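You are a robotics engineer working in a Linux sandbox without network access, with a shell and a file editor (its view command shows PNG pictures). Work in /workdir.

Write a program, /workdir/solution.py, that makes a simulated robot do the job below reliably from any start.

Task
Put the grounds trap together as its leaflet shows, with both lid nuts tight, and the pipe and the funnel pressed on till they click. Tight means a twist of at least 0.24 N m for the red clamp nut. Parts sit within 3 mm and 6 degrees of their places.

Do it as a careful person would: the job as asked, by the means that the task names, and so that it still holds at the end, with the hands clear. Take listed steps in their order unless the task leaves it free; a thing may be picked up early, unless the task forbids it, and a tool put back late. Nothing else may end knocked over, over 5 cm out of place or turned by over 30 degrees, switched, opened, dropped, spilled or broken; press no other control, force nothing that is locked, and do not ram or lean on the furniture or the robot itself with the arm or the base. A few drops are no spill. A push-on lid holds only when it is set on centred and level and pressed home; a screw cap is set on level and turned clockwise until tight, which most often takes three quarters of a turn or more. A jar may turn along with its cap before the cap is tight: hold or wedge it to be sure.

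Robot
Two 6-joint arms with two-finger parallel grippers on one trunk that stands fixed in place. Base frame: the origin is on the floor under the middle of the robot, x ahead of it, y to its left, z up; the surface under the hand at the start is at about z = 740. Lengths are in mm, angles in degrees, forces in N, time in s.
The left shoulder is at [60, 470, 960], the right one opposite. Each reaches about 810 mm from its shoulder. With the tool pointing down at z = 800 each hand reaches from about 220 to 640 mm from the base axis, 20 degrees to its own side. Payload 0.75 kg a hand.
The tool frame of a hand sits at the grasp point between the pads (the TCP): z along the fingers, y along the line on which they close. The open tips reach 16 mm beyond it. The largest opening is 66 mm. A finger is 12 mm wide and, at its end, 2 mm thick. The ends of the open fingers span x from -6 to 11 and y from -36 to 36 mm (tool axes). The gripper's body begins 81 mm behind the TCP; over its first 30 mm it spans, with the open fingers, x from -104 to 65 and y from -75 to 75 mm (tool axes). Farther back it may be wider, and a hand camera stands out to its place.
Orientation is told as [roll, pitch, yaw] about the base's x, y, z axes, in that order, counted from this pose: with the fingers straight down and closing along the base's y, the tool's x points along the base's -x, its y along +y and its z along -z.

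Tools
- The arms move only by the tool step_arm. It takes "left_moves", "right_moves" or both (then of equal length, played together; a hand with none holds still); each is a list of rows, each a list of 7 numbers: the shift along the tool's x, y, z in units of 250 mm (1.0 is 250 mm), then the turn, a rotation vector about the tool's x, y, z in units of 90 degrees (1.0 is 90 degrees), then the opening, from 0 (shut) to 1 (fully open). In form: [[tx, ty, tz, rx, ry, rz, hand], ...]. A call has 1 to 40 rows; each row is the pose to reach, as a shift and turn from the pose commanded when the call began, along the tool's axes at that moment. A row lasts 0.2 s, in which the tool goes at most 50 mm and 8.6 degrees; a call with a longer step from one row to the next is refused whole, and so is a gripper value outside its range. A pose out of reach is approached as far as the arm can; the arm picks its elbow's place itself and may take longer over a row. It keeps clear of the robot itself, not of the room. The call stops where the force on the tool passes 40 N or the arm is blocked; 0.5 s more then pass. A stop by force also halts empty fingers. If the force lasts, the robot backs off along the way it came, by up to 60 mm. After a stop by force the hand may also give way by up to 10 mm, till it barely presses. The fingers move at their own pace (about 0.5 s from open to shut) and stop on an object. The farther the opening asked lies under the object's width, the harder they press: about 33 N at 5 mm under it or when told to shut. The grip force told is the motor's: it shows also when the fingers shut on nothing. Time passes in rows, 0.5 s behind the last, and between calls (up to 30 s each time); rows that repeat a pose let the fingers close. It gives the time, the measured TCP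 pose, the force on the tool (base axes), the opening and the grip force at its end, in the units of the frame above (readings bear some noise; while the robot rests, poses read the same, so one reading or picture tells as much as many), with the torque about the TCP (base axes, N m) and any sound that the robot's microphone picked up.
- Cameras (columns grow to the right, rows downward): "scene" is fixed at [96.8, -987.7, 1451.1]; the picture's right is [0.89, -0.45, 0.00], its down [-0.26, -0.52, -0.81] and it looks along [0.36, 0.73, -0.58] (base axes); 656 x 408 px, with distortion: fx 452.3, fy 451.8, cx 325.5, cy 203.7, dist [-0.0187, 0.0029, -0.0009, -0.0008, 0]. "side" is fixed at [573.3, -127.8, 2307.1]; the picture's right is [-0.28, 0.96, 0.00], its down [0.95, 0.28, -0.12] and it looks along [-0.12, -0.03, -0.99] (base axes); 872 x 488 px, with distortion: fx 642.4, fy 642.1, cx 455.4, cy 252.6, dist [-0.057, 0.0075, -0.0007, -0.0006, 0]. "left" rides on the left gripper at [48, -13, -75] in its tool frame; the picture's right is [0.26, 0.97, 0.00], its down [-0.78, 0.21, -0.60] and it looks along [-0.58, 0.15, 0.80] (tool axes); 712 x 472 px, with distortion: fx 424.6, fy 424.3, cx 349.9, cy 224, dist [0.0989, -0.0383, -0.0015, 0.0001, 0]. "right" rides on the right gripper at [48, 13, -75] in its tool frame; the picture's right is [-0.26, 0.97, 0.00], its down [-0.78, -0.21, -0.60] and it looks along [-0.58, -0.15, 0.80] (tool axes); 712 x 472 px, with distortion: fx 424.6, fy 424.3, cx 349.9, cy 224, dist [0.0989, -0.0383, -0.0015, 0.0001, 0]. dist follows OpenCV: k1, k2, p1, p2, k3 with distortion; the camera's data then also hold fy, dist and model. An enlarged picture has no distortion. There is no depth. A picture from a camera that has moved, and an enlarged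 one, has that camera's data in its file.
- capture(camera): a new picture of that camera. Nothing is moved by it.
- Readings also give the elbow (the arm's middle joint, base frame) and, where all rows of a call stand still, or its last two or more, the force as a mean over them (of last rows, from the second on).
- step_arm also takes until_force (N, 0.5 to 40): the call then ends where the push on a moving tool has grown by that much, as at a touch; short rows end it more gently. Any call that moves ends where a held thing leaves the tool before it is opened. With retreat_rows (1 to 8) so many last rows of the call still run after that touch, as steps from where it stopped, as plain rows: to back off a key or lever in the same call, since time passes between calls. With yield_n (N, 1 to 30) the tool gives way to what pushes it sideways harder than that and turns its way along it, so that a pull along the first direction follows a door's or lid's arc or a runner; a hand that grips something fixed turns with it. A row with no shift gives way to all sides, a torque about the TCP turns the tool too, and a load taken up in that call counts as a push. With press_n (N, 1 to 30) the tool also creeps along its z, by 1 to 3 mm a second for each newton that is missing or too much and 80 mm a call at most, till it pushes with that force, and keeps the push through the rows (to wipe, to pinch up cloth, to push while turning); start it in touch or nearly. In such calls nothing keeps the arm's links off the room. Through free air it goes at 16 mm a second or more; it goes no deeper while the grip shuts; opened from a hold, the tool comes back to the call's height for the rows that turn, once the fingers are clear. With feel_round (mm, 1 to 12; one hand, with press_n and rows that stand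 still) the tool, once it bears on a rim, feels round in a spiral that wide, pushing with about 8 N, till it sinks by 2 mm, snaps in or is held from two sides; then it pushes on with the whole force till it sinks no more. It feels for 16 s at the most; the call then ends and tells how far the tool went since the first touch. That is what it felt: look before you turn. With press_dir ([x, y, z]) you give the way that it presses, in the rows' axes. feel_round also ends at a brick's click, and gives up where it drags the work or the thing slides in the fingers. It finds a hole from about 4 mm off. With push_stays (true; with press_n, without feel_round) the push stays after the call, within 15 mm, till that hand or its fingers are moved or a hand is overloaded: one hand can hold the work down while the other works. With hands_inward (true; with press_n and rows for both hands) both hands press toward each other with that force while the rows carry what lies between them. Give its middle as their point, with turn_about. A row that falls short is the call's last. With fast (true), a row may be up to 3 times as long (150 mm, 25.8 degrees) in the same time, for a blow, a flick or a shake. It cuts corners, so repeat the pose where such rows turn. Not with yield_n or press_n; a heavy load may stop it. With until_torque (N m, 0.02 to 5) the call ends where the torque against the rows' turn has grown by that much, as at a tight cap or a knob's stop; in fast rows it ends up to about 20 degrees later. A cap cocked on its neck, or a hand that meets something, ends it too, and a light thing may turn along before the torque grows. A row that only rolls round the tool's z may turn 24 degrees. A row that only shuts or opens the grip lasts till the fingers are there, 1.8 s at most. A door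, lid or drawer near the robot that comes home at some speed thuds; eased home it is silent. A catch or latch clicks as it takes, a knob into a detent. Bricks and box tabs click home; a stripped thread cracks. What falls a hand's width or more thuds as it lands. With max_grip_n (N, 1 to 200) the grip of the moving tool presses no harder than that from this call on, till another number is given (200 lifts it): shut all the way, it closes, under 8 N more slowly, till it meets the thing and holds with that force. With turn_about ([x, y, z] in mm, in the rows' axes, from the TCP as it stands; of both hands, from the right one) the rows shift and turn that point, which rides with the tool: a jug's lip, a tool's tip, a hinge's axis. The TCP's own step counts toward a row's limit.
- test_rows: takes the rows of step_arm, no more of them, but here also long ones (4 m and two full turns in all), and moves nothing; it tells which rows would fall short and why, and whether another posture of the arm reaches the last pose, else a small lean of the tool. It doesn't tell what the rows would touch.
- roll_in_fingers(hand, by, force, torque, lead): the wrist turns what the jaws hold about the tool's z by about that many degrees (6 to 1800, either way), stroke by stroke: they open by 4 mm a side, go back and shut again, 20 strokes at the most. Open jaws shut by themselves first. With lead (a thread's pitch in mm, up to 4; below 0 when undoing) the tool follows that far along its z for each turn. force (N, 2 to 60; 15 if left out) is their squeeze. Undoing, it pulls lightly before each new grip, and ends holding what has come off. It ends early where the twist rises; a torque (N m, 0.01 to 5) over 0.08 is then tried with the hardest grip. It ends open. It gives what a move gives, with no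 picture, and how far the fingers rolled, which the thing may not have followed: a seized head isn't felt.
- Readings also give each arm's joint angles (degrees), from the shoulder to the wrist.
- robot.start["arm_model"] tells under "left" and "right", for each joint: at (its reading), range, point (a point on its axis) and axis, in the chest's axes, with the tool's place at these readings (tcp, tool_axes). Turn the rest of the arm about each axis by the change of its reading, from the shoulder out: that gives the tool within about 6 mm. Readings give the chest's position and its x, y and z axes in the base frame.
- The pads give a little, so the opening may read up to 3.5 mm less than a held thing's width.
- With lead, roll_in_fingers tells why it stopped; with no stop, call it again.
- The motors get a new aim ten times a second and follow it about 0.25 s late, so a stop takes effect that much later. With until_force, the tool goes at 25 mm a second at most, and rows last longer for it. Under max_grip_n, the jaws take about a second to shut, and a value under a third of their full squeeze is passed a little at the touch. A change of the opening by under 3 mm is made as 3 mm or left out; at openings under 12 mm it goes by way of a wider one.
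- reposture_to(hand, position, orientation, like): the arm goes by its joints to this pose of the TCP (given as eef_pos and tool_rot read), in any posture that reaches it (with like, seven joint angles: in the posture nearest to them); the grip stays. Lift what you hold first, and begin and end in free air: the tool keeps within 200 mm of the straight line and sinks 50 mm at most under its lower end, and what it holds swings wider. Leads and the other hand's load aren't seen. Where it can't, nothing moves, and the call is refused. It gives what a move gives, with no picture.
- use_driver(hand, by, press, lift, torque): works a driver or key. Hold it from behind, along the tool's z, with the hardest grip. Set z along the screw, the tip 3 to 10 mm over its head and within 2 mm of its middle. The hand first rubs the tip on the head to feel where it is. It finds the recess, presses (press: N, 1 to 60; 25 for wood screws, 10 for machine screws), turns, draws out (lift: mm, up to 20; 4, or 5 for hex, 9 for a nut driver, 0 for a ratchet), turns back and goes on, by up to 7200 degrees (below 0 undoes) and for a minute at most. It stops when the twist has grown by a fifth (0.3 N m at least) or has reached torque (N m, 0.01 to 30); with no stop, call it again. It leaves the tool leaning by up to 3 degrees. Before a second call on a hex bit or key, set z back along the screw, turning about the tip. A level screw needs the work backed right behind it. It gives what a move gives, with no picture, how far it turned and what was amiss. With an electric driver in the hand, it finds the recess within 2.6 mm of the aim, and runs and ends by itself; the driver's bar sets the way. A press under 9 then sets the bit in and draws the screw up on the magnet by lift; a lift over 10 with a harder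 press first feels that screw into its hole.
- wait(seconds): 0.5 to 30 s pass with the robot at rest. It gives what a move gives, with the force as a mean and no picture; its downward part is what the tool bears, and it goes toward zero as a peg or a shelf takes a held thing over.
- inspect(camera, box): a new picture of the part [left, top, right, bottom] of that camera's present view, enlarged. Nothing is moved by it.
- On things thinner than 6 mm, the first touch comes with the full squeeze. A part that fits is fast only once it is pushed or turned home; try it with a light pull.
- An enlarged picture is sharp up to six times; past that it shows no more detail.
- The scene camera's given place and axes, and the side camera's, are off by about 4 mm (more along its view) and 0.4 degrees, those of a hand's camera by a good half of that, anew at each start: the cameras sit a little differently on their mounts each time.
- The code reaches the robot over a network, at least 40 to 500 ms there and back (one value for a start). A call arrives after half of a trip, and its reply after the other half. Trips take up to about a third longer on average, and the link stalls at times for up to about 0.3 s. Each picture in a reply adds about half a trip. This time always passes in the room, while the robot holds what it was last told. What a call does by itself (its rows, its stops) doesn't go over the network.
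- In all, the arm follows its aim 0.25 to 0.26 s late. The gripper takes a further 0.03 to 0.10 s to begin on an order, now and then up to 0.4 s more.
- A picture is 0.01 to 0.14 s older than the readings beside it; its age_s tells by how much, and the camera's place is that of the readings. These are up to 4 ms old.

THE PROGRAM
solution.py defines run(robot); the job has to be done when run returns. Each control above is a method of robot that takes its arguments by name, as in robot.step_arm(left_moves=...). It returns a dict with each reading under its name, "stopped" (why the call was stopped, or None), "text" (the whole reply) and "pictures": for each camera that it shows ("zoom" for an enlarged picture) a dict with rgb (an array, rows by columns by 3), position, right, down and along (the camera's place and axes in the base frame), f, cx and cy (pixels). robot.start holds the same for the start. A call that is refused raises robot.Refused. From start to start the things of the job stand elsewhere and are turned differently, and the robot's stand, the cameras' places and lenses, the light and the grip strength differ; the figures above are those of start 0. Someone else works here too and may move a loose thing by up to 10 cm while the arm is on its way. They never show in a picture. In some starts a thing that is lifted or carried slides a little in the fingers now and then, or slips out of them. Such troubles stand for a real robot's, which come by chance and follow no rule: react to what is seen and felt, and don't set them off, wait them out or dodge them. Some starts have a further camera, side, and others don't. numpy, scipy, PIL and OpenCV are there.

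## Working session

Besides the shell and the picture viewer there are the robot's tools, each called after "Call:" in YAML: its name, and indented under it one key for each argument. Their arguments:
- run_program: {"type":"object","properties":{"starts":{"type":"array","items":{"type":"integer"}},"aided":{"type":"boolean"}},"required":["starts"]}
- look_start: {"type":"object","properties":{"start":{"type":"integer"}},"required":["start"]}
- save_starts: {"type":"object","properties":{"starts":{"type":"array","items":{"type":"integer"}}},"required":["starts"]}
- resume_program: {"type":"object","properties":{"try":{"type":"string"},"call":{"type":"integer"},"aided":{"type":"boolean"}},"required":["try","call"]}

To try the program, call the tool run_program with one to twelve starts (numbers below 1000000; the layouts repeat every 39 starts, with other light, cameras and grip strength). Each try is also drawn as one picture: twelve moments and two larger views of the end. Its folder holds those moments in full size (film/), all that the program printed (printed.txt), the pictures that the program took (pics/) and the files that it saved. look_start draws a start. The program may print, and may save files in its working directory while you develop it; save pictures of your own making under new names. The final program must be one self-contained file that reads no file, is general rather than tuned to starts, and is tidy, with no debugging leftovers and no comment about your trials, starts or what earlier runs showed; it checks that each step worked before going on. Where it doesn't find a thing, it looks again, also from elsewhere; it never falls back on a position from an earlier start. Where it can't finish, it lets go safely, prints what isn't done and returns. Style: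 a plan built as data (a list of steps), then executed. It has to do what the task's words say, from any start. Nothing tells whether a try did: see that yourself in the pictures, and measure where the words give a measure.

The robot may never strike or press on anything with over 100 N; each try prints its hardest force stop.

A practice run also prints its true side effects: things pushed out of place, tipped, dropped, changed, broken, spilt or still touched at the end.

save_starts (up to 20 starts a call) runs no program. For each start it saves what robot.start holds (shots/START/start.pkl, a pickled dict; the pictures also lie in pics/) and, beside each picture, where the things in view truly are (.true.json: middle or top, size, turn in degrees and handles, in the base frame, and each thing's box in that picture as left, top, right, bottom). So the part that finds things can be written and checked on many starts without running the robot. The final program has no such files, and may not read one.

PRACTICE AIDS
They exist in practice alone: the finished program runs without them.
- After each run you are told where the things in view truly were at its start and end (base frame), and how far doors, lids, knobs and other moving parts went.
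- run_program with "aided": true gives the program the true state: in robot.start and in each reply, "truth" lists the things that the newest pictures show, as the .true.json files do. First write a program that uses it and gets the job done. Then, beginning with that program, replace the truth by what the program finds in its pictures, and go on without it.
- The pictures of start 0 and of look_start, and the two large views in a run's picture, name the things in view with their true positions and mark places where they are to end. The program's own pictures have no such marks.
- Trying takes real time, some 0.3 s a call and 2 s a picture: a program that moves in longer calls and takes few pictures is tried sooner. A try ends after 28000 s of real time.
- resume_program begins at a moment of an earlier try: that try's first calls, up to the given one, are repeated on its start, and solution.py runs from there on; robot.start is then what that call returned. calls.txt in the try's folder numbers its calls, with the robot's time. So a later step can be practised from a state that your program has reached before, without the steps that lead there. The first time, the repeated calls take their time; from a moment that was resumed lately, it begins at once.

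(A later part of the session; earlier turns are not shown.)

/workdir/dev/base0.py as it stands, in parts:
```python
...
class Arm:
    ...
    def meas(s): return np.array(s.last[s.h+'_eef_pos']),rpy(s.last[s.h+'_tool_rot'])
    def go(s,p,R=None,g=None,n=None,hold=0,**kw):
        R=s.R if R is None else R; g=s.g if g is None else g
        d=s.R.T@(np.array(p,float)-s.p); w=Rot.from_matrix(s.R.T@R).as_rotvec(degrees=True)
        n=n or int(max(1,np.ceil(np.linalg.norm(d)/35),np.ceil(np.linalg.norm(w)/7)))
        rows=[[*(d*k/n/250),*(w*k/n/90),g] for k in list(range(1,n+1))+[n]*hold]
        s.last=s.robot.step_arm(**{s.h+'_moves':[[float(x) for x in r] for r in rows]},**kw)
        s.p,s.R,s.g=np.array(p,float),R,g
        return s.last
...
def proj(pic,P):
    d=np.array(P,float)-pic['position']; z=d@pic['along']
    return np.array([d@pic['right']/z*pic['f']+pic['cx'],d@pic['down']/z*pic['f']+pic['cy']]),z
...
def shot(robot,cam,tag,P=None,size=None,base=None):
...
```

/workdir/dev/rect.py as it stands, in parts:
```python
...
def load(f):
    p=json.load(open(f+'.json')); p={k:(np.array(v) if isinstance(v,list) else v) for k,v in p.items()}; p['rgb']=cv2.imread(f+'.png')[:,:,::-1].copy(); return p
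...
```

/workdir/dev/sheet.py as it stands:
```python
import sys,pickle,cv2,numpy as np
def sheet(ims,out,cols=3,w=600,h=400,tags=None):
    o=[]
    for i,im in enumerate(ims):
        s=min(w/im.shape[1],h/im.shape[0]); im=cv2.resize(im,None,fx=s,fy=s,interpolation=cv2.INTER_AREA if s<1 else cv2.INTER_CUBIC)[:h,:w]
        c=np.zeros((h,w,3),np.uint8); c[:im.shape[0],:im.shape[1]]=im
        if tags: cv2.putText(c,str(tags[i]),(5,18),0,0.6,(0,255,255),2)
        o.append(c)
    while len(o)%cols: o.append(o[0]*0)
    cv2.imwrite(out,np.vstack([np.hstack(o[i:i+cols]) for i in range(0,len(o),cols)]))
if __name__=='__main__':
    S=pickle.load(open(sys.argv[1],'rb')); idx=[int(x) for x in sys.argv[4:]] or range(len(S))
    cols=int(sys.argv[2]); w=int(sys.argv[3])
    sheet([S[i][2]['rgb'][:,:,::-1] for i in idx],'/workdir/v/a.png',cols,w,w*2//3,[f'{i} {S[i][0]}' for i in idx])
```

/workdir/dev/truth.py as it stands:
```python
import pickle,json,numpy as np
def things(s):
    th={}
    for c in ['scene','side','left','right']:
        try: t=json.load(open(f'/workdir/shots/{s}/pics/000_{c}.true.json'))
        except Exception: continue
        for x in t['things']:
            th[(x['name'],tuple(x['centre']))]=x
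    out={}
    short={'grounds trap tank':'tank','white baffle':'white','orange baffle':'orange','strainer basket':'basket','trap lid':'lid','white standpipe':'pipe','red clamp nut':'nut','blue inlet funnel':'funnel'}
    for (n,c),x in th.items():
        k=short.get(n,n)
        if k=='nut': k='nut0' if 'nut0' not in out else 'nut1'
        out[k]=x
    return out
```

View /workdir/v/a.png

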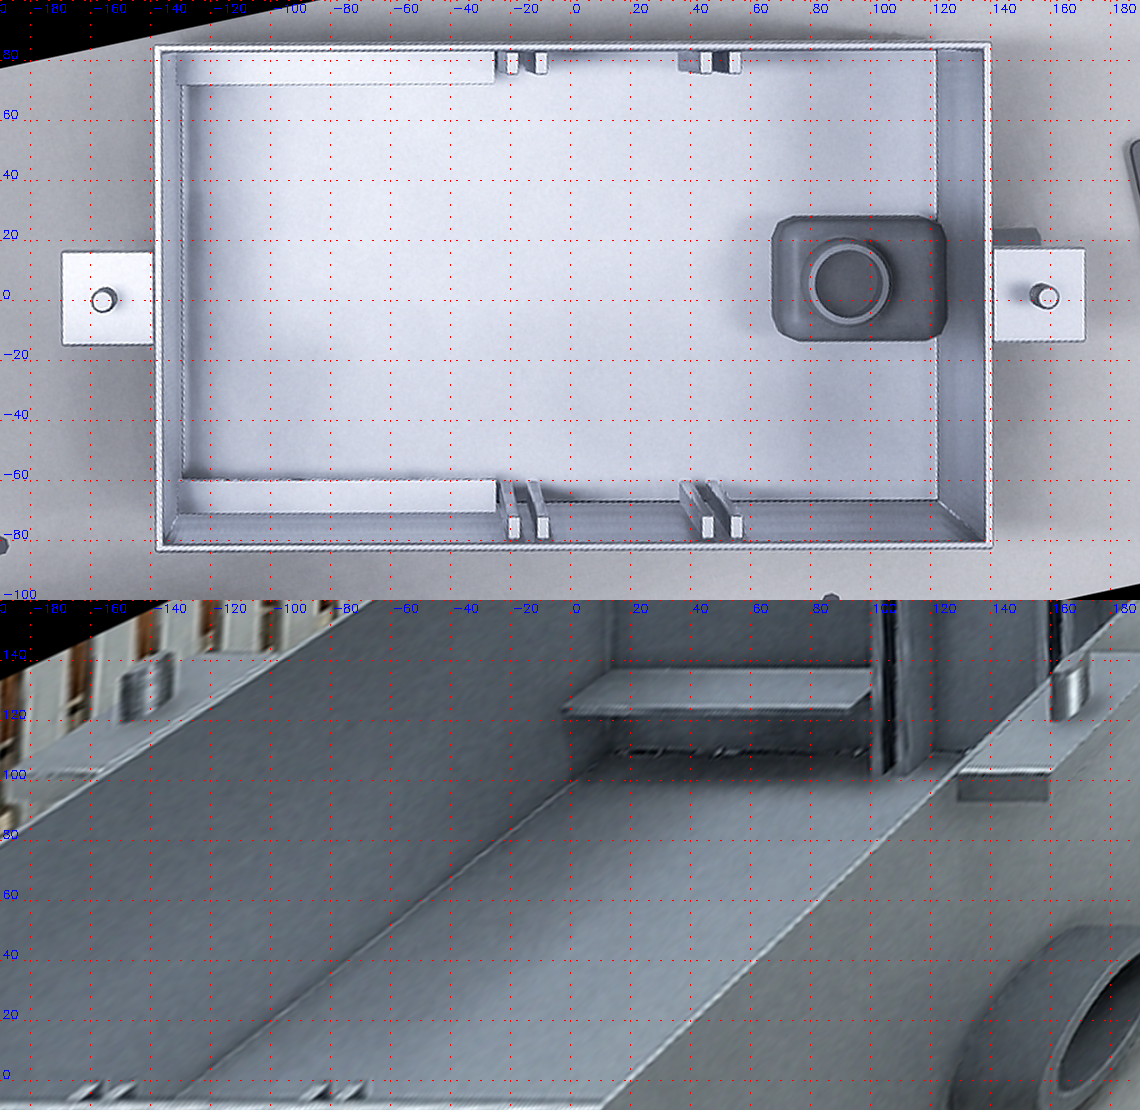

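```bash
mkdir -p /workdir/src && cd /workdir/src && cat > a_geom.py <<'E'
import itertools

import cv2
import numpy as np
from scipy.spatial.transform import Rotation

# ----------------------------------------------------------------------------------------------
# Poses: 4 x 4 matrices, lengths in mm, angles in degrees
# ----------------------------------------------------------------------------------------------

X, Y, Z = np.eye(3)
DOWN = np.diag([-1.0, 1.0, -1.0])


def norm(v):
    return float(np.linalg.norm(v))


def unit(v):
    return v / np.maximum(np.linalg.norm(v, axis=-1, keepdims=True), 1e-12)


def wrap(angle, period=360.0):
    return (angle + period / 2) % period - period / 2


def rot(vector):
    """Rotation matrix of a rotation vector in degrees."""
    return cv2.Rodrigues(np.radians(np.asarray(vector, float)))[0]


def rotvec(matrix):
    return Rotation.from_matrix(matrix[:3, :3]).as_rotvec(degrees=True)


def pose(position=(0, 0, 0), rotation=None):
    T = np.eye(4)
    T[:3, 3] = position
    if rotation is not None:
        T[:3, :3] = rotation
    return T


def flat(x, y, z, yaw):
    return pose((x, y, z), rot(Z * yaw))


def yaw_of(T):
    return float(np.degrees(np.arctan2(T[1, 0], T[0, 0])))


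def tilt_of(T):
    return float(np.degrees(np.arccos(np.clip(T[2, 2], -1, 1))))


def inv(T):
    return pose(-T[:3, :3].T @ T[:3, 3], T[:3, :3].T)


def apply(T, points):
    return np.asarray(points, float) @ T[:3, :3].T + T[:3, 3]


def shifted(T, shift):
    return pose(T[:3, 3] + shift, T[:3, :3])


def turned(T, vector, pivot=None):
    """T turned by a rotation vector (base axes) about a point, by default its own origin."""
    pivot = T[:3, 3] if pivot is None else np.asarray(pivot, float)
    R = rot(vector)
    return pose(pivot + R @ (T[:3, 3] - pivot), R @ T[:3, :3])


def gap(A, B):
    """Shift and rotation vector (base axes) that take pose A to pose B."""
    return B[:3, 3] - A[:3, 3], rotvec(B[:3, :3] @ A[:3, :3].T)


def between(A, B, share):
    shift, turn = gap(A, B)
    return shifted(turned(A, turn * share), shift * share)


def swing(a, b):
    """Shortest rotation vector that takes direction a to direction b."""
    axis = np.cross(a, b)
    return unit(axis) * np.degrees(np.arctan2(norm(axis), np.dot(a, b)))
E
cat > b_shape.py <<'E'


# ----------------------------------------------------------------------------------------------
# Shapes: the edges that a part shows and the solids that hide them
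# ----------------------------------------------------------------------------------------------

class Shape:
    """Edges and solids of a part in its own frame; round features stand along its z."""

    def __init__(self):
        self.points, self.tangents, self.lengths = np.zeros((0, 3)), np.zeros((0, 3)), np.zeros(0)
        self.boxes, self.cones, self.outlines = [], [], []

    def _add(self, points, tangents, length):
        self.points = np.vstack([self.points, points])
        self.tangents = np.vstack([self.tangents, tangents])
        self.lengths = np.append(self.lengths, np.full(len(points), length))

    def line(self, a, b, count):
        a, b = np.array(a, float), np.array(b, float)
        shares = (np.arange(count) + 1.0) / (count + 1)
        self._add(a + shares[:, None] * (b - a), np.tile(unit(b - a), (count, 1)), norm(b - a) / count)

    def path(self, corners, counts):
        for a, b, count in zip(corners, corners[1:], counts):
            self.line(a, b, count)

    def rectangle(self, x0, x1, y0, y1, z, nx, ny):
        self.path([(x0, y0, z), (x1, y0, z), (x1, y1, z), (x0, y1, z), (x0, y0, z)], [nx, ny, nx, ny])

    def ring(self, x, y, z, radius, count):
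        angles = np.arange(count) * 2 * np.pi / count
        out = np.stack([np.cos(angles), np.sin(angles), 0 * angles], 1)
        self._add((x, y, z) + radius * out, np.cross(Z, out), 2 * np.pi * radius / count)

    def box(self, xs, ys, zs):
        self.boxes.append(np.sort([xs, ys, zs], axis=1).T)

    def cone(self, x, y, z0, r0, z1, r1, count=0):
        """A surface of revolution; with a count, its outline is an edge too."""
        self.cones.append((x, y, z0, r0, z1, r1))
        if count:
            self.outlines.append((x, y, z0, r0, z1, r1, count))

    def edges(self, eye):
        """Points, tangents and lengths of all edges as seen from eye."""
        points, tangents, lengths = [self.points], [self.tangents], [self.lengths]
        for x, y, z0, r0, z1, r1, count in self.outlines:
            reach = np.hypot(eye[0] - x, eye[1] - y)
            radius = r0 + (r1 - r0) * (eye[2] - z0) / (z1 - z0)
            if abs(radius) >= reach:
                continue
            shares = ((np.arange(count) + 1.0) / (count + 1))[:, None]
            for side in (-1, 1):
                angle = np.arctan2(eye[1] - y, eye[0] - x) + side * np.arccos(radius / reach)
                out = np.array([np.cos(angle), np.sin(angle), 0])
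                a, b = (x, y, z0) + r0 * out, (x, y, z1) + r1 * out
                points.append(a + shares * (b - a))
                tangents.append(np.tile(unit(b - a), (count, 1)))
                lengths.append(np.full(count, norm(b - a) / count))
        return np.vstack(points), np.vstack(tangents), np.concatenate(lengths)

    def hides(self, points, eye, grow=-0.2):
        """Whether the solids, grown by so much, lie between each point and eye."""
        hidden = np.zeros(len(points), bool)
        span = np.linalg.norm(eye - points, axis=1)
        rays = (eye - points) / span[:, None]
        with np.errstate(divide='ignore', invalid='ignore'):
            for low, high in self.boxes:
                a, b = (low - grow - points) / rays, (high + grow - points) / rays
                enter, leave = np.minimum(a, b).max(1), np.maximum(a, b).min(1)
                hidden |= (enter < leave) & (leave > 0) & (enter < span)
            for x, y, z0, r0, z1, r1 in self.cones:
                p = points - (x, y, z0)
                if z0 == z1:
                    t = -p[:, 2] / rays[:, 2]
                    radius = np.linalg.norm(p[:, :2] + t[:, None] * rays[:, :2], axis=1)
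                    hidden |= (t > 0.6) & (t < span) & (radius > r0 - grow) & (radius < r1 + grow)
                    continue
                slope = (r1 - r0) / (z1 - z0)
                r, dr = r0 + grow + slope * p[:, 2], slope * rays[:, 2]
                a = (rays[:, :2] ** 2).sum(1) - dr * dr
                b = (p[:, :2] * rays[:, :2]).sum(1) - r * dr
                root = np.sqrt(b * b - a * ((p[:, :2] ** 2).sum(1) - r * r))
                for t in ((-b - root) / a, (-b + root) / a):
                    height = p[:, 2] + t * rays[:, 2]
                    hidden |= (t > 0.6) & (t < span) & (height > -grow) & (height < z1 - z0 + grow)
        return hidden
E
cat > d_vision.py <<'E'


# ----------------------------------------------------------------------------------------------
# Vision: fitting the shapes' edges to pictures
# ----------------------------------------------------------------------------------------------

class Body:
    """Something with a pose to be fitted: a part or a camera.

    spread gives the doubt in its pose (three shifts, three turns about pivot; base axes), or is
    None for a pose that is taken as known.
    """

    def __init__(self, T, spread=None, shape=None, pivot=(0, 0, 0)):
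        self.T, self.prior = T.copy(), T.copy()
        self.spread = None if spread is None else np.asarray(spread, float)
        self.shape, self.pivot = shape, np.asarray(pivot, float)
        self.match, self.seen, self.doubt = 0.0, 0.0, np.zeros(6)

    def centre(self):
        return apply(self.T, self.pivot)

    def nudge(self, step):
        self.T = shifted(turned(self.T, step[3:], self.centre()), step[:3])

    def drift(self):
        return np.r_[self.centre() - apply(self.prior, self.pivot), gap(self.prior, self.T)[1]]


def camera_pose(picture):
    u, _, vt = np.linalg.svd(np.column_stack([picture['right'], picture['down'], picture['along']]))
    return pose(picture['position'], u @ vt)


class View:
    """A picture with its lens; views taken from the same place share one camera Body."""

    BINS = 8

    def __init__(self, picture, camera):
        self.rgb, self.camera = picture['rgb'], camera
        self.height, self.width = self.rgb.shape[:2]
        self.f = np.array([picture['f'], picture.get('fy', picture['f'])], float)
        self.middle = np.array([picture['cx'], picture['cy']], float)
        self.dist = np.asarray(picture.get('dist', np.zeros(5)), float)
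        self.free = np.ones((self.height, self.width), np.uint8)
        logs = np.log(self.rgb.astype(np.float32) + 25)
        mix = np.array([[1, 1, 1], [1.5, -1.5, 0], [0.9, 0.9, -1.8]], np.float32) / 3
        self.tones = cv2.GaussianBlur(cv2.transform(logs, mix), (0, 0), 0.6)
        steps = np.linalg.norm(self.tones[::3, 2:] - self.tones[::3, :-2], axis=2)
        self.grain = max(float(np.median(steps[steps > 0])) / 2, 0.002)
        self._slopes = {}

    def eye(self):
        return self.camera.T[:3, 3]

    def pixels(self, local):
        """Pixels of points given in the camera's axes; far outside the picture if not in front."""
        xy = local[..., :2] / np.maximum(local[..., 2:], 1e-3)
        k1, k2, p1, p2, k3 = self.dist
        x, y = xy[..., 0], xy[..., 1]
        r = np.minimum(x * x + y * y, 1.6)
        k = 1 + r * (k1 + r * (k2 + r * k3))
        bent = np.stack([x * k + 2 * p1 * x * y + p2 * (r + 2 * x * x),
                         y * k + 2 * p2 * x * y + p1 * (r + 2 * y * y)], -1)
        return np.clip(bent * self.f + self.middle, -2e4, 2e4)

    def project(self, points):
        return self.pixels(apply(inv(self.camera.T), points))

    def rays(self, pixels):
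        flat_pixels = ((np.asarray(pixels, float) - self.middle) / self.f).reshape(-1, 1, 2)
        xy = cv2.undistortPoints(flat_pixels, np.eye(3), self.dist).reshape(-1, 2)
        return unit(np.c_[xy, np.ones(len(xy))] @ self.camera.T[:3, :3].T)

    def on_plane(self, pixels, z):
        rays = self.rays(pixels)
        return self.eye() + rays * ((z - self.eye()[2]) / rays[:, 2:])

    def shows(self, pixels):
        """Whether pixels lie in the picture and not on the robot."""
        u, v = np.rint(pixels[..., 0]).astype(int), np.rint(pixels[..., 1]).astype(int)
        inside = (u > 2) & (v > 2) & (u < self.width - 3) & (v < self.height - 3)
        return inside & (self.free[np.clip(v, 0, self.height - 1), np.clip(u, 0, self.width - 1)] > 0)

    def blank(self, local, margin):
        """Leave out the convex hull of points given in the camera's axes."""
        hull = cv2.convexHull(np.rint(self.pixels(local)).astype(np.int32))
        cv2.fillConvexPoly(self.free, hull, 0)
        cv2.polylines(self.free, [hull], True, 0, int(2 * margin) + 1)

    def slopes(self, blur):
        """For each edge direction, a map of how clearly such an edge lies within blur pixels."""
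        if blur not in self._slopes:
            gx, gy = (cv2.Sobel(self.tones, cv2.CV_32F, *order, scale=1 / 8) for order in ((1, 0), (0, 1)))
            xx, yy, xy = (gx * gx).sum(2), (gy * gy).sum(2), (gx * gy).sum(2)
            a, b = cv2.blur(xx - yy, (3, 3)), cv2.blur(2 * xy, (3, 3))
            power = np.hypot(a, b)
            clear = power / (power + (3 * self.grain + 0.006) ** 2) * self.free
            direction = np.arctan2(b, a)
            disc = cv2.getStructuringElement(cv2.MORPH_ELLIPSE, (2 * blur + 1,) * 2)
            maps = []
            for k in range(self.BINS):
                agree = np.maximum(np.cos(direction - 2 * np.pi * k / self.BINS), 0) ** 3
                near = cv2.dilate((clear * agree).astype(np.float32), disc)
                maps.append(cv2.GaussianBlur(near, (0, 0), 0.6 * blur))
            maps = np.array(maps)
            self._slopes[blur] = maps - 0.7 * maps.mean(0)
        return self._slopes[blur]

    def crossings(self, pixels, normals, reach, keep=5):
        """Offsets and clarity of the strongest edges on lines through pixels along normals."""
        offsets = np.arange(-int(reach) - 2, int(reach) + 3, dtype=float)
        along = np.c_[-normals[:, 1], normals[:, 0]]
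        profile = 0
        for side in (-1.5, 0, 1.5):
            at = ((pixels + side * along)[:, None] + offsets[:, None] * normals[:, None]).astype(np.float32)
            profile = profile + cv2.remap(self.tones, at, None, cv2.INTER_CUBIC, borderMode=cv2.BORDER_REPLICATE)
        slope = np.linalg.norm(profile[:, 2:] - profile[:, :-2], axis=2) / 6
        left, peak, right = slope[:, :-2], slope[:, 1:-1], slope[:, 2:]
        places = offsets[2:-2] + np.clip(0.5 * (right - left) / np.maximum(2 * peak - left - right, 1e-9), -1, 1)
        clarity = peak ** 2 / (peak ** 2 + (2.5 * self.grain + 0.004) ** 2)
        clarity *= (peak > left) & (peak >= right) & (peak > 1.5 * self.grain)
        clarity *= self.shows(pixels[:, None] + places[..., None] * normals[:, None])
        clarity *= 0.6 + 0.4 * peak / np.maximum(peak.max(1, keepdims=True), 1e-9)
        best = np.argsort(-clarity, axis=1)[:, :keep]
        return np.take_along_axis(places, best, 1), np.take_along_axis(clarity, best, 1)


class Trace:
    """The edges of one body that one view should show."""

    def __init__(self, view, body, others=()):
        self.view, self.body = view, body
        eye = apply(inv(body.T), view.eye())
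        points, tangents, lengths = body.shape.edges(eye)
        world = apply(body.T, points)
        pixels = view.project(world)
        index = np.flatnonzero(view.shows(pixels))
        index = index[~body.shape.hides(points[index], eye)]
        for other in others:
            if other is not body:
                back = inv(other.T)
                index = index[~other.shape.hides(apply(back, world[index]), apply(back, view.eye()), 0.3)]
        ahead = view.project(apply(body.T, points[index] + 0.1 * tangents[index])) - pixels[index]
        scale = view.f[0] / np.linalg.norm(points[index] - eye, axis=1)
        stretch = np.linalg.norm(ahead, axis=1) / (0.1 * scale)
        good = stretch > 0.15
        self.index = index = index[good]
        self.points, self.pixels, self.scale = points[index], pixels[index], scale[good]
        self.normals = unit(np.c_[ahead[good, 1], -ahead[good, 0]])
        self.lengths = np.minimum(lengths[index], 8) * stretch[good]

    def bins(self, roll=0.0):
        angles = np.arctan2(self.normals[:, 1], self.normals[:, 0]) + np.radians(roll)
        return np.rint(angles / np.pi * View.BINS).astype(int) % View.BINS

    def search(self, reach):
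        """Find the picture's edges within reach (mm) of where the shape's edges lie."""
        self.reach = np.clip(reach * self.scale, 3, 60)
        self.offsets, self.clarity = self.view.crossings(self.pixels, self.normals, self.reach.max())

    def misses(self, narrow):
        """Each point's way (pixels) to the edge it likely belongs to, its likelihood and noise."""
        moved = ((self.view.project(apply(self.body.T, self.points)) - self.pixels) * self.normals).sum(1)
        noise = np.hypot(0.55, 0.22 * self.scale)
        width = np.maximum(self.reach * narrow, noise)
        ways = self.offsets - moved[:, None]
        odds = self.clarity * np.exp(-0.5 * (ways / width[:, None]) ** 2)
        total = odds.sum(1)
        return (odds * ways).sum(1) / (total + 1e-9), total / (total + 0.15), odds.max(1), noise

    def gradients(self):
        """World points, and how their pixels move along the normals as they shift."""
        world = apply(self.body.T, self.points)
        here = self.view.project(world)
        steps = [((self.view.project(world + 0.05 * axis) - here) * self.normals).sum(1) for axis in (X, Y, Z)]
        return world, np.stack(steps, 1) / 0.05


def fit(views, bodies, reaches=(6, 2.5, 1.2), screens=()):
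    """Move the bodies and cameras that have a spread till the edges agree with the pictures."""
    cameras = list({id(view.camera): view.camera for view in views}.values())
    loose = [item for item in list(bodies) + cameras if item.spread is not None]
    slot = {id(item): slice(6 * k, 6 * k + 6) for k, item in enumerate(loose)}
    stiffness = np.concatenate([item.spread ** -2.0 for item in loose] + [[]])
    traces = []
    for reach in reaches:
        traces = [Trace(view, body, [*bodies, *screens]) for view in views for body in bodies]
        traces = [trace for trace in traces if len(trace.index) > 3]
        for trace in traces:
            trace.search(reach)
        levers = [trace.gradients() for trace in traces]
        for narrow in (0.6, 0.6, 0.45, 0.45, 0.33, 0.33, 0.25, 0.25) if loose else ():
            H = np.diag(stiffness)
            g = -stiffness * np.concatenate([item.drift() for item in loose])
            for trace, (world, grad) in zip(traces, levers):
                way, likely, _, noise = trace.misses(narrow)
                J = np.zeros((len(way), len(g)))
                for item, sign in ((trace.body, 1), (trace.view.camera, -1)):
                    if id(item) in slot:
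                        J[:, slot[id(item)]] = sign * np.c_[grad, np.radians(np.cross(world - item.centre(), grad))]
                weight = likely * trace.lengths / 12 / noise ** 2
                H += J.T @ (J * weight[:, None])
                g += J.T @ (weight * way)
            step = np.linalg.solve(H, g)
            for item in loose:
                item.nudge(step[slot[id(item)]])
    if loose:
        doubts = np.sqrt(np.diag(np.linalg.inv(H)))
        for item in loose:
            item.doubt = doubts[slot[id(item)]]
    for item in list(bodies) + cameras:
        own = [trace for trace in traces if item is trace.body or item is trace.view.camera]
        item.seen = sum(trace.lengths.sum() for trace in own)
        item.match = sum(trace.misses(0.25)[2] @ trace.lengths for trace in own) / max(item.seen, 1e-9)
    return traces


def slide(view, bodies, reach, rolls=(0,), scales=(1,), screens=(), count=1):
    """Coarse search: likely motions (base frame) that lay the bodies' outline on the picture.

    The outline is shifted by up to reach (mm), rolled about the line of sight and scaled.
    """
    traces = [Trace(view, body, [*bodies, *screens]) for body in bodies]
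    traces = [trace for trace in traces if len(trace.index)]
    if not traces:
        return []
    pixels = np.vstack([trace.pixels for trace in traces])
    weights = np.concatenate([trace.lengths for trace in traces])
    centre = np.vstack([apply(trace.body.T, trace.points) for trace in traces]).mean(0)
    middle, sight = view.project(centre), centre - view.eye()
    span = int(min(reach * view.f[0] / norm(sight), 160)) + 1
    blur = int(np.clip(span // 14, 1, 4))
    pad = span + 80
    maps = np.pad(view.slopes(blur), ((0, 0), (pad, pad), (pad, pad)))
    some = np.arange(0, len(pixels), max(1, len(pixels) // 400))
    found = []
    for roll, scale in itertools.product(rolls, scales):
        at = middle + scale * (pixels - middle) @ rot(Z * roll)[:2, :2].T
        at = np.clip(np.rint(at).astype(int), -79, (view.width + 78, view.height + 78)) + pad - span
        bins = np.concatenate([trace.bins(roll) for trace in traces])
        score = sum(weights[k] * maps[bins[k], at[k, 1]:at[k, 1] + 2 * span + 1:blur,
                                      at[k, 0]:at[k, 0] + 2 * span + 1:blur] for k in some)
        for _ in range(count):
            v, u = np.unravel_index(score.argmax(), score.shape)
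            found.append((score[v, u], np.array([u, v]) * blur - span, roll, scale))
            score[max(v - 2, 0):v + 3, max(u - 2, 0):u + 3] = -np.inf
    motions, taken = [], []
    for _, shift, roll, scale in sorted(found, key=lambda entry: -entry[0]):
        if len(motions) < count and all(norm(shift - other) > 2 * blur for other in taken):
            taken.append(shift)
            motion = shifted(turned(np.eye(4), unit(sight) * roll, centre), sight * (1 / scale - 1))
            motions.append((motion, swing(unit(sight), view.rays(middle + shift)[0])))
    return motions


def aim_camera(view, bodies, reach, rolls=(-4, -2, 0, 2, 4), scales=(0.96, 1, 1.04), screens=(), count=2):
    """Correct a camera's pose by bodies whose poses are known."""
    camera, start, best = view.camera, view.camera.T, None
    for motion, turn in slide(view, bodies, reach, rolls, scales, screens, count):
        camera.T = inv(turned(motion, turn, start[:3, 3])) @ start
        fit([view], bodies, (min(reach, 8), 3, 1.5), screens)
        if best is None or camera.match > best[0]:
            best = camera.match, camera.seen, camera.doubt, camera.T
    if best:
        camera.match, camera.seen, camera.doubt, camera.T = best
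E
cd ../dev && cat > lib.py <<'E'
import glob,pickle,json,sys
for _f in sorted(glob.glob('/workdir/src/*.py')):
    exec(compile(open(_f).read(),_f,'exec'),globals())
from sheet import sheet
from truth import things
def loadpic(f):
    p=json.load(open(f+'.json')); p={k:(np.array(v) if isinstance(v,list) else v) for k,v in p.items()}; p['rgb']=cv2.imread(f+'.png')[:,:,::-1].copy(); return p
def overlay(view,bodies,s=1,crop=None,mask=True,screens=()):
    im=view.rgb[:,:,::-1].copy()
    if mask:
        cs,_=cv2.findContours(1-view.free,cv2.RETR_LIST,cv2.CHAIN_APPROX_NONE); cv2.drawContours(im,cs,-1,(255,0,255),1)
    x0,y0=0,0
    if crop: x0,y0,x1,y1=crop; im=im[y0:y1,x0:x1]
    im=cv2.resize(im,None,fx=s,fy=s,interpolation=cv2.INTER_CUBIC)
    for b in bodies:
        t=Trace(view,b,[*bodies,*screens])
        if len(t.index)<1: continue
        t.search(1.2); m=t.misses(0.25)[2]
        for p,n,q in zip(t.pixels,t.normals,m):
            c=((p-(x0,y0)+.5)*s-.5); d=np.array([-n[1],n[0]])*1.5
            cv2.line(im,tuple(np.rint((c-d)*16).astype(int)),tuple(np.rint((c+d)*16).astype(int)),(0,200,0) if q>0.3 else (0,0,255),1,cv2.LINE_AA,4)
    return im
def ba(make,par,free,views,poses,iters=6,reaches=None,verbose=True):
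    """make(par)->Shape; views[i] sees body pose poses[i] (Body, fixed); cameras are refit, then params solved with Schur."""
    for it in range(iters):
        reach=(reaches or [4,3,2,1.5,1.2,1.2])[min(it,len(reaches or [0]*6)-1)]
        sh=make(par); alt=[make({**par,k:par[k]+0.01}) for k in free]
        H=np.eye(len(free))/ (3.0**2); g=np.zeros(len(free))
        for v,T in zip(views,poses):
            b=Body(T,None,sh); fit([v],[b],(reach,))
            t=Trace(v,b)
            if len(t.index)<5: continue
            t.search(reach); way,lk,_,noise=t.misses(0.35); world,grad=t.gradients(); eye=apply(inv(T),v.eye())
            Jp=np.stack([((apply(T,a.edges(eye)[0][t.index])-world)*grad).sum(1)/0.01 for a in alt],1)
            w=lk*t.lengths/12/noise**2
            if v.camera.spread is None: H+=Jp.T@(Jp*w[:,None]); g+=Jp.T@(w*way); continue
            Jc=-np.c_[grad,np.radians(np.cross(world-v.camera.centre(),grad))]
            A=Jc.T@(Jc*w[:,None])+np.diag(v.camera.spread**-2.); B=Jp.T@(Jc*w[:,None]); gc=Jc.T@(w*way)-v.camera.spread**-2.*v.camera.drift()
            H+=Jp.T@(Jp*w[:,None])-B@np.linalg.solve(A,B.T); g+=Jp.T@(w*way)-B@np.linalg.solve(A,gc)
        d=np.linalg.solve(H,g); par={**par,**{k:par[k]+x for k,x in zip(free,d)}}
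    sd=np.sqrt(np.diag(np.linalg.inv(H)))
    if verbose: print(' '.join(f'{k}={par[k]:.2f}({s:.2f})' for k,s in zip(free,sd)))
    return par
E
cd .. && cat dev/base0.py > solution.py; cat >> solution.py <<'E'
def run(robot):
    R=Arm(robot,'right'); L=Arm(robot,'left')
    L.go([330,420,1000]); R.go([300,-330,1000])
    for g in (1,.75,.5,.25,0):
        for a in (L,R):
            a.go(a.p,g=g,hold=3); p=shot(robot,a.h,'g'); p['open']=a.last[a.h+'_opening']; p['tool']=a.meas(); print(a.h,p['open'])
    shot(robot,'scene','s')
E
```

```text
(no output)
```

Call:
run_program:
  starts: [0,1,2,3,4,5]

```text
start 0: the program ran to its end; ended at 24 s after 23 calls; force stops 0; side effects: none; picture: runs/008_start0/film.png
truly, at the start (base frame, mm): grounds trap tank middle [491.0, -190.0, 813.0], turned -86.0 degrees; white baffle middle [520.0, 97.0, 811.0], turned -90.0 degrees; orange baffle middle [520.0, 153.0, 811.0], turned -90.0 degrees; strainer basket middle [596.0, 265.0, 780.0], turned -49.0 degrees; trap lid middle [443.0, -515.0, 758.0], turned -163.0 degrees; white standpipe middle [379.0, 152.0, 759.0], turned 41.0 degrees; red clamp nut middle [329.0, -180.0, 748.0], turned -131.0 degrees; red clamp nut middle [255.0, 53.0, 748.0], turned 153.0 degrees; blue inlet funnel middle [313.0, -72.0, 765.0], turned -119.0 degrees
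truly, at the end (base frame, mm): grounds trap tank middle [491.0, -190.0, 813.0], turned -86.0 degrees; white baffle middle [520.0, 97.0, 811.0], turned -90.0 degrees; orange baffle middle [520.0, 153.0, 811.0], turned -90.0 degrees; strainer basket middle [596.0, 265.0, 780.0], turned -49.0 degrees; trap lid middle [443.0, -515.0, 758.0], turned -163.0 degrees; white standpipe middle [379.0, 152.0, 759.0], turned 41.0 degrees; red clamp nut middle [329.0, -180.0, 748.0], turned -131.0 degrees; red clamp nut middle [255.0, 53.0, 748.0], turned 153.0 degrees; blue inlet funnel middle [313.0, -72.0, 765.0], turned -119.0 degrees
left 66.1
right 66.1
left 50.0
right 50.0
left 32.9
right 32.9
left 16.9
right 16.9
left 0.0
right 0.0

start 1: the program ran to its end; ended at 27 s after 23 calls; force stops 0; side effects: none; picture: runs/008_start1/film.png
truly, at the start (base frame, mm): grounds trap tank middle [479.0, -122.0, 813.0], turned -89.0 degrees; white baffle middle [470.0, 147.0, 811.0], turned -90.0 degrees; orange baffle middle [470.0, 204.0, 811.0], turned -90.0 degrees; strainer basket middle [302.0, 306.0, 780.0], turned -176.0 degrees; trap lid middle [372.0, -488.0, 758.0], turned -165.0 degrees; white standpipe middle [284.0, 67.0, 759.0], turned -78.0 degrees; red clamp nut middle [252.0, 149.0, 748.0], turned -41.0 degrees; red clamp nut middle [307.0, -179.0, 748.0], turned 121.0 degrees; blue inlet funnel middle [326.0, -289.0, 765.0], turned 172.0 degrees
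truly, at the end (base frame, mm): grounds trap tank middle [479.0, -122.0, 813.0], turned -89.0 degrees; white baffle middle [470.0, 147.0, 811.0], turned -90.0 degrees; orange baffle middle [470.0, 204.0, 811.0], turned -90.0 degrees; strainer basket middle [302.0, 306.0, 780.0], turned -176.0 degrees; trap lid middle [372.0, -488.0, 758.0], turned -165.0 degrees; white standpipe middle [284.0, 67.0, 759.0], turned -78.0 degrees; red clamp nut middle [252.0, 149.0, 748.0], turned -41.0 degrees; red clamp nut middle [307.0, -179.0, 748.0], turned 121.0 degrees; blue inlet funnel middle [326.0, -289.0, 765.0], turned 172.0 degrees
left 66.0
right 66.0
left 50.0
right 50.0
left 33.0
right 33.0
left 16.0
right 17.0
left 0.0
right 0.0

start 2: the program ran to its end; ended at 22 s after 23 calls; force stops 0; side effects: none; picture: runs/008_start2/film.png
truly, at the start (base frame, mm): grounds trap tank middle [438.0, 85.0, 813.0], turned 95.0 degrees; white baffle middle [470.0, 297.0, 811.0], turned -90.0 degrees; orange baffle middle [470.0, 354.0, 811.0], turned -90.0 degrees; strainer basket middle [321.0, 461.0, 780.0], turned -92.0 degrees; trap lid middle [398.0, -271.0, 758.0], turned 9.0 degrees; white standpipe middle [254.0, 65.0, 759.0], turned 101.0 degrees; red clamp nut middle [237.0, -54.0, 748.0], turned -29.0 degrees; red clamp nut middle [294.0, 168.0, 748.0], turned -50.0 degrees; blue inlet funnel middle [264.0, 274.0, 765.0], turned 59.0 degrees
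truly, at the end (base frame, mm): grounds trap tank middle [438.0, 85.0, 813.0], turned 95.0 degrees; white baffle middle [470.0, 297.0, 811.0], turned -90.0 degrees; orange baffle middle [470.0, 354.0, 811.0], turned -90.0 degrees; strainer basket middle [321.0, 461.0, 780.0], turned -92.0 degrees; trap lid middle [398.0, -271.0, 758.0], turned 9.0 degrees; white standpipe middle [254.0, 65.0, 759.0], turned 101.0 degrees; red clamp nut middle [237.0, -54.0, 748.0], turned -29.0 degrees; red clamp nut middle [294.0, 168.0, 748.0], turned -50.0 degrees; blue inlet funnel middle [264.0, 274.0, 765.0], turned 59.0 degrees; fuse carton middle [340.0, -560.0, 749.0], turned -6.0 degrees; valve seat carton middle [460.0, -580.0, 748.0], turned 2.0 degrees; brown mailer left inner wall middle [358.0, -681.0, 741.0], turned to 0.0 degrees (shut 90.0, open 0.0)
truly, parts that move: brown mailer left inner wall turns from 90 (shut) to 0 (open) degrees: 0 at the start, 0 to 0 on the way, 0 at the end
left 65.9
right 65.9
left 50.0
right 50.0
left 33.0
right 33.0
left 16.0
right 16.0
left 0.0
right 0.0

start 3: the program ran to its end; ended at 21 s after 23 calls; force stops 0; side effects: none; picture: runs/008_start3/film.png
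truly, at the start (base frame, mm): grounds trap tank middle [548.0, 100.0, 813.0], turned -8.0 degrees; white baffle middle [520.0, 247.0, 811.0], turned -90.0 degrees; orange baffle middle [520.0, 304.0, 811.0], turned -90.0 degrees; strainer basket middle [583.0, 407.0, 780.0], turned 90.0 degrees; trap lid middle [445.0, -341.0, 758.0], turned 9.0 degrees; white standpipe middle [334.0, 261.0, 759.0], turned -83.0 degrees; red clamp nut middle [255.0, -8.0, 748.0], turned -144.0 degrees; red clamp nut middle [399.0, -84.0, 748.0], turned -110.0 degrees; blue inlet funnel middle [309.0, 111.0, 765.0], turned 61.0 degrees
truly, at the end (base frame, mm): grounds trap tank middle [548.0, 100.0, 813.0], turned -8.0 degrees; white baffle middle [520.0, 247.0, 811.0], turned -90.0 degrees; orange baffle middle [520.0, 304.0, 811.0], turned -90.0 degrees; strainer basket middle [583.0, 407.0, 780.0], turned 90.0 degrees; trap lid middle [445.0, -341.0, 758.0], turned 9.0 degrees; white standpipe middle [334.0, 261.0, 759.0], turned -83.0 degrees; red clamp nut middle [255.0, -8.0, 748.0], turned -144.0 degrees; red clamp nut middle [399.0, -84.0, 748.0], turned -110.0 degrees; blue inlet funnel middle [309.0, 111.0, 765.0], turned 61.0 degrees; fuse carton middle [390.0, -610.0, 749.0], turned -6.0 degrees; valve seat carton middle [510.0, -630.0, 748.0], turned 2.0 degrees
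left 66.1
right 66.1
left 50.0
right 50.0
left 32.9
right 32.9
left 17.1
right 16.1
left 0.0
right 0.0

start 4: the program ran to its end; ended at 22 s after 23 calls; force stops 0; side effects: none; picture: runs/008_start4/film.png
truly, at the start (base frame, mm): grounds trap tank middle [420.0, 141.0, 813.0], turned -95.0 degrees; white baffle middle [420.0, 347.0, 811.0], turned -90.0 degrees; orange baffle middle [420.0, 403.0, 811.0], turned -90.0 degrees; strainer basket middle [303.0, 507.0, 780.0], turned 2.0 degrees; trap lid middle [350.0, -283.0, 758.0], turned -109.0 degrees; white standpipe middle [238.0, 177.0, 759.0], turned -5.0 degrees; red clamp nut middle [207.0, 55.0, 748.0], turned -50.0 degrees; red clamp nut middle [269.0, 47.0, 748.0], turned -57.0 degrees; blue inlet funnel middle [232.0, 356.0, 765.0], turned 67.0 degrees
truly, at the end (base frame, mm): grounds trap tank middle [420.0, 141.0, 813.0], turned -95.0 degrees; white baffle middle [420.0, 347.0, 811.0], turned -90.0 degrees; orange baffle middle [420.0, 403.0, 811.0], turned -90.0 degrees; strainer basket middle [303.0, 507.0, 780.0], turned 2.0 degrees; trap lid middle [350.0, -283.0, 758.0], turned -109.0 degrees; white standpipe middle [238.0, 177.0, 759.0], turned -5.0 degrees; red clamp nut middle [207.0, 55.0, 748.0], turned -50.0 degrees; red clamp nut middle [269.0, 47.0, 748.0], turned -57.0 degrees; blue inlet funnel middle [232.0, 356.0, 765.0], turned 67.0 degrees; fuse carton middle [290.0, -510.0, 749.0], turned -6.0 degrees; valve seat carton middle [410.0, -530.0, 748.0], turned 2.0 degrees; brown mailer left inner wall middle [308.0, -631.0, 741.0], turned to 0.0 degrees (shut 90.0, open 0.0); brown mailer left wall top middle [308.0, -665.0, 741.0],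 turned to 0.0 degrees (shut 90.0, open 0.0); trap leaflet middle [680.0, -180.0, 873.0], turned -95.0 degrees
truly, parts that move: brown mailer left inner wall turns from 90 (shut) to 0 (open) degrees: 0 at the start, 0 to 0 on the way, 0 at the end; brown mailer left wall top turns from 90 (shut) to 0 (open) degrees: 0 at the start, 0 to 0 on the way, 0 at the end
left 65.9
right 65.9
left 50.0
right 50.0
left 32.9
right 32.9
left 17.0
right 15.9
left 0.0
right 0.0

start 5: the program ran to its end; ended at 24 s after 23 calls; force stops 0; side effects: none; picture: runs/008_start5/film.png
truly, at the start (base frame, mm): grounds trap tank middle [517.0, -166.0, 813.0], turned -81.0 degrees; white baffle middle [520.0, 47.0, 811.0], turned -90.0 degrees; orange baffle middle [520.0, 103.0, 811.0], turned -90.0 degrees; strainer basket middle [414.0, 221.0, 780.0], turned -15.0 degrees; trap lid middle [457.0, -476.0, 758.0], turned -177.0 degrees; white standpipe middle [362.0, -150.0, 759.0], turned -151.0 degrees; red clamp nut middle [231.0, -388.0, 748.0], turned 74.0 degrees; red clamp nut middle [366.0, -12.0, 748.0], turned 158.0 degrees; blue inlet funnel middle [320.0, -236.0, 765.0], turned 5.0 degrees; fuse carton middle [390.0, -810.0, 749.0], turned -6.0 degrees
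truly, at the end (base frame, mm): grounds trap tank middle [517.0, -166.0, 813.0], turned -81.0 degrees; white baffle middle [520.0, 47.0, 811.0], turned -90.0 degrees; orange baffle middle [520.0, 103.0, 811.0], turned -90.0 degrees; strainer basket middle [414.0, 221.0, 780.0], turned -15.0 degrees; trap lid middle [457.0, -476.0, 758.0], turned -177.0 degrees; white standpipe middle [362.0, -150.0, 759.0], turned -151.0 degrees; red clamp nut middle [231.0, -388.0, 748.0], turned 74.0 degrees; red clamp nut middle [366.0, -12.0, 748.0], turned 158.0 degrees; blue inlet funnel middle [320.0, -236.0, 765.0], turned 5.0 degrees
left 66.0
right 66.0
left 49.9
right 49.9
left 33.0
right 33.0
left 16.9
right 16.9
left 0.0
right 0.0
```

```bash
cd /workdir && python3 - <<'E'
import pickle,sys,cv2,numpy as np
sys.path.insert(0,'dev'); from sheet import sheet
S=pickle.load(open('runs/008_start0/shots.pkl','rb'))
ims=[]
for i in (1,5):
    im=(255*(S[i][2]['rgb'][:,:,::-1]/255.)**0.6).astype(np.uint8).copy()
    for t in range(0,712,50):
        cv2.putText(im,str(t),(t,10),0,0.35,(255,0,0)); cv2.putText(im,str(t),(0,t),0,0.35,(255,0,0))
        for u in range(0,472,50): cv2.circle(im,(t,u),1,(0,0,255))
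    ims.append(im)
sc=S[-1][2]
sheet(ims,'v/a.png',2,854,566)
E
```

```text
(no output)
```

View /workdir/v/a.png

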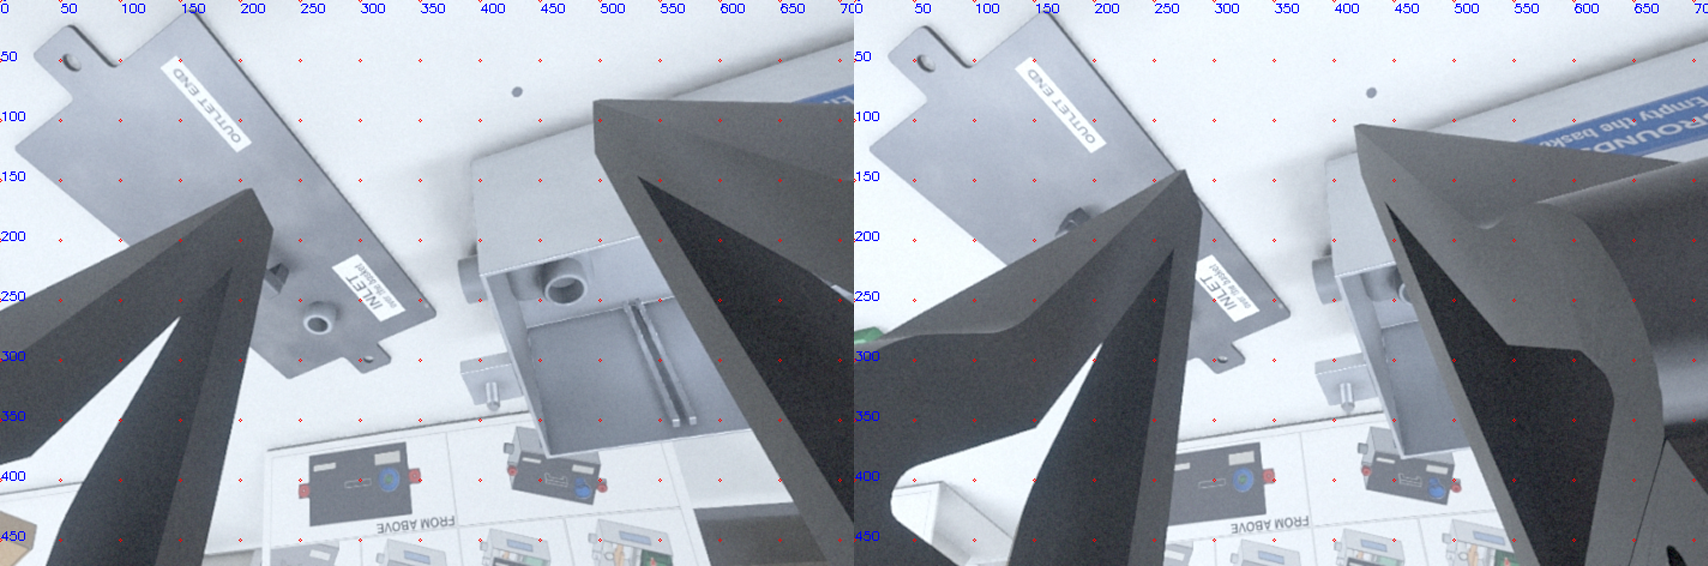

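```bash
cd /workdir/dev && python3 - <<'E'
from lib import *
np.set_printoptions(precision=1,suppress=True,linewidth=170)
S=pickle.load(open('../runs/008_start0/shots.pkl','rb'))
def tv(p):
    T=inv(pose(*p['tool']))@camera_pose(p); return View(p,Body(T))
v=tv(S[1][2]); w=tv(S[5][2]); np.set_printoptions(precision=4); print(v.camera.T, tv(S[0][2]).camera.T); np.set_printoptions(precision=1)
def ony(v,px,y):
    r=v.rays(px); return v.eye()+r*((y-v.eye()[1])/r[:,1:2])
print('R',ony(v,[(495,84),(496,127),(700,472),(532,148)],33.05))
print('L',ony(v,[(210,157),(227,191),(170,472),(193,223),(100,255),(20,345)],-33.05))
print('L half',ony(w,[(276,141),(290,175),(255,472),(265,208),(150,262),(100,277),(30,282)],-16.45))
def tri(a,b,s):
    r1=v.rays([a])[0]; r2=w.rays([b])[0]; o1=v.eye()-s*Y*33.05; o2=w.eye()-s*Y*16.45
    t=np.linalg.lstsq(np.c_[r1,-r2],o2-o1,rcond=None)[0]; return o1+t[0]*r1,o2+t[1]*r2
print(tri((495,84),(417,104),1),tri((496,127),(422,141),1),tri((210,157),(276,141),-1),tri((227,191),(290,175),-1),tri((532,148),(443,169),1))
# silhouette planes of outer edge
def plane(v,a,b,off):
    r=v.rays([a,b]); n=unit(np.cross(*r)); return n,n@(v.eye()-off)
def line(p,q,zs):
    return np.array([[*np.linalg.solve(np.array([p[0][:2],q[0][:2]]),[p[1]-p[0][2]*z,q[1]-q[0][2]*z]),z] for z in zs])
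print('outer R',line(plane(v,(500,83),(700,85),Y*33.05),plane(w,(425,104),(680,135),Y*16.45),[16,0,-20,-40]))
print('outer L',line(plane(v,(205,158),(0,258),-Y*33.05),plane(w,(270,143),(30,277),-Y*16.45),[16,0,-20,-40]))
ims=[(255*(S[i][2]['rgb'][:,:,::-1]/255.)**0.6).astype(np.uint8) for i in (7,9)]
sheet(ims,'../v/a.png',2,712,472)
E
```

```text
[[ -0.256   -0.7756  -0.5769  47.1352]
 [  0.9667  -0.2046  -0.1538  12.156 ]
 [  0.0012  -0.5971   0.8022 -75.6251]
 [  0.       0.       0.       1.    ]] [[  0.2563  -0.7761  -0.5761  47.8146]
 [  0.9666   0.2063   0.1521 -12.9618]
 [  0.0008  -0.5959   0.8031 -74.9897]
 [  0.       0.       0.       1.    ]]
R [[ 10.6  33.   12.5]
 [  0.6  33.   13.5]
 [ -4.6  33.  -55.4]
 [  7.4  33.  -10. ]]
L [[  8.5 -33.   17. ]
 [ -1.1 -33.   16.6]
 [-14.8 -33.  -44. ]
 [  4.1 -33.   -3.9]
 [ 16.7 -33.  -28.1]
 [ 18.  -33.  -44.5]]
L half [[  8.4 -16.4  18.7]
 [ -1.4 -16.4  19. ]
 [-10.2 -16.4 -47.5]
 [  5.2 -16.4  -5.2]
 [ 22.9 -16.4 -40.4]
 [ 26.8 -16.5 -46.6]
 [ 31.3 -16.5 -51.7]]
(array([ 8.7,  1.1, 17.1]), array([ 9.3,  1.1, 17.4])) (array([-1.1,  0.7, 16.7]), array([ 0.2,  0.8, 17.3])) (array([ 9.6,  1.2, 14.5]), array([10. ,  1.2, 14.7])) (array([ 0.6,  1.6, 13.3]), array([ 1.4,  1.6, 13.7])) (array([ 1.9,  2.9, -0.7]), array([ 2.2,  2.9, -0.5]))
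outer R [[  7.6   6.9  16. ]
 [ 11.3  12.6   0. ]
 [ 16.   19.9 -20. ]
 [ 20.6  27.1 -40. ]]
outer L [[  7.8  -6.4  16. ]
 [ 11.5 -11.5   0. ]
 [ 16.3 -17.8 -20. ]
 [ 21.  -24.1 -40. ]]
```

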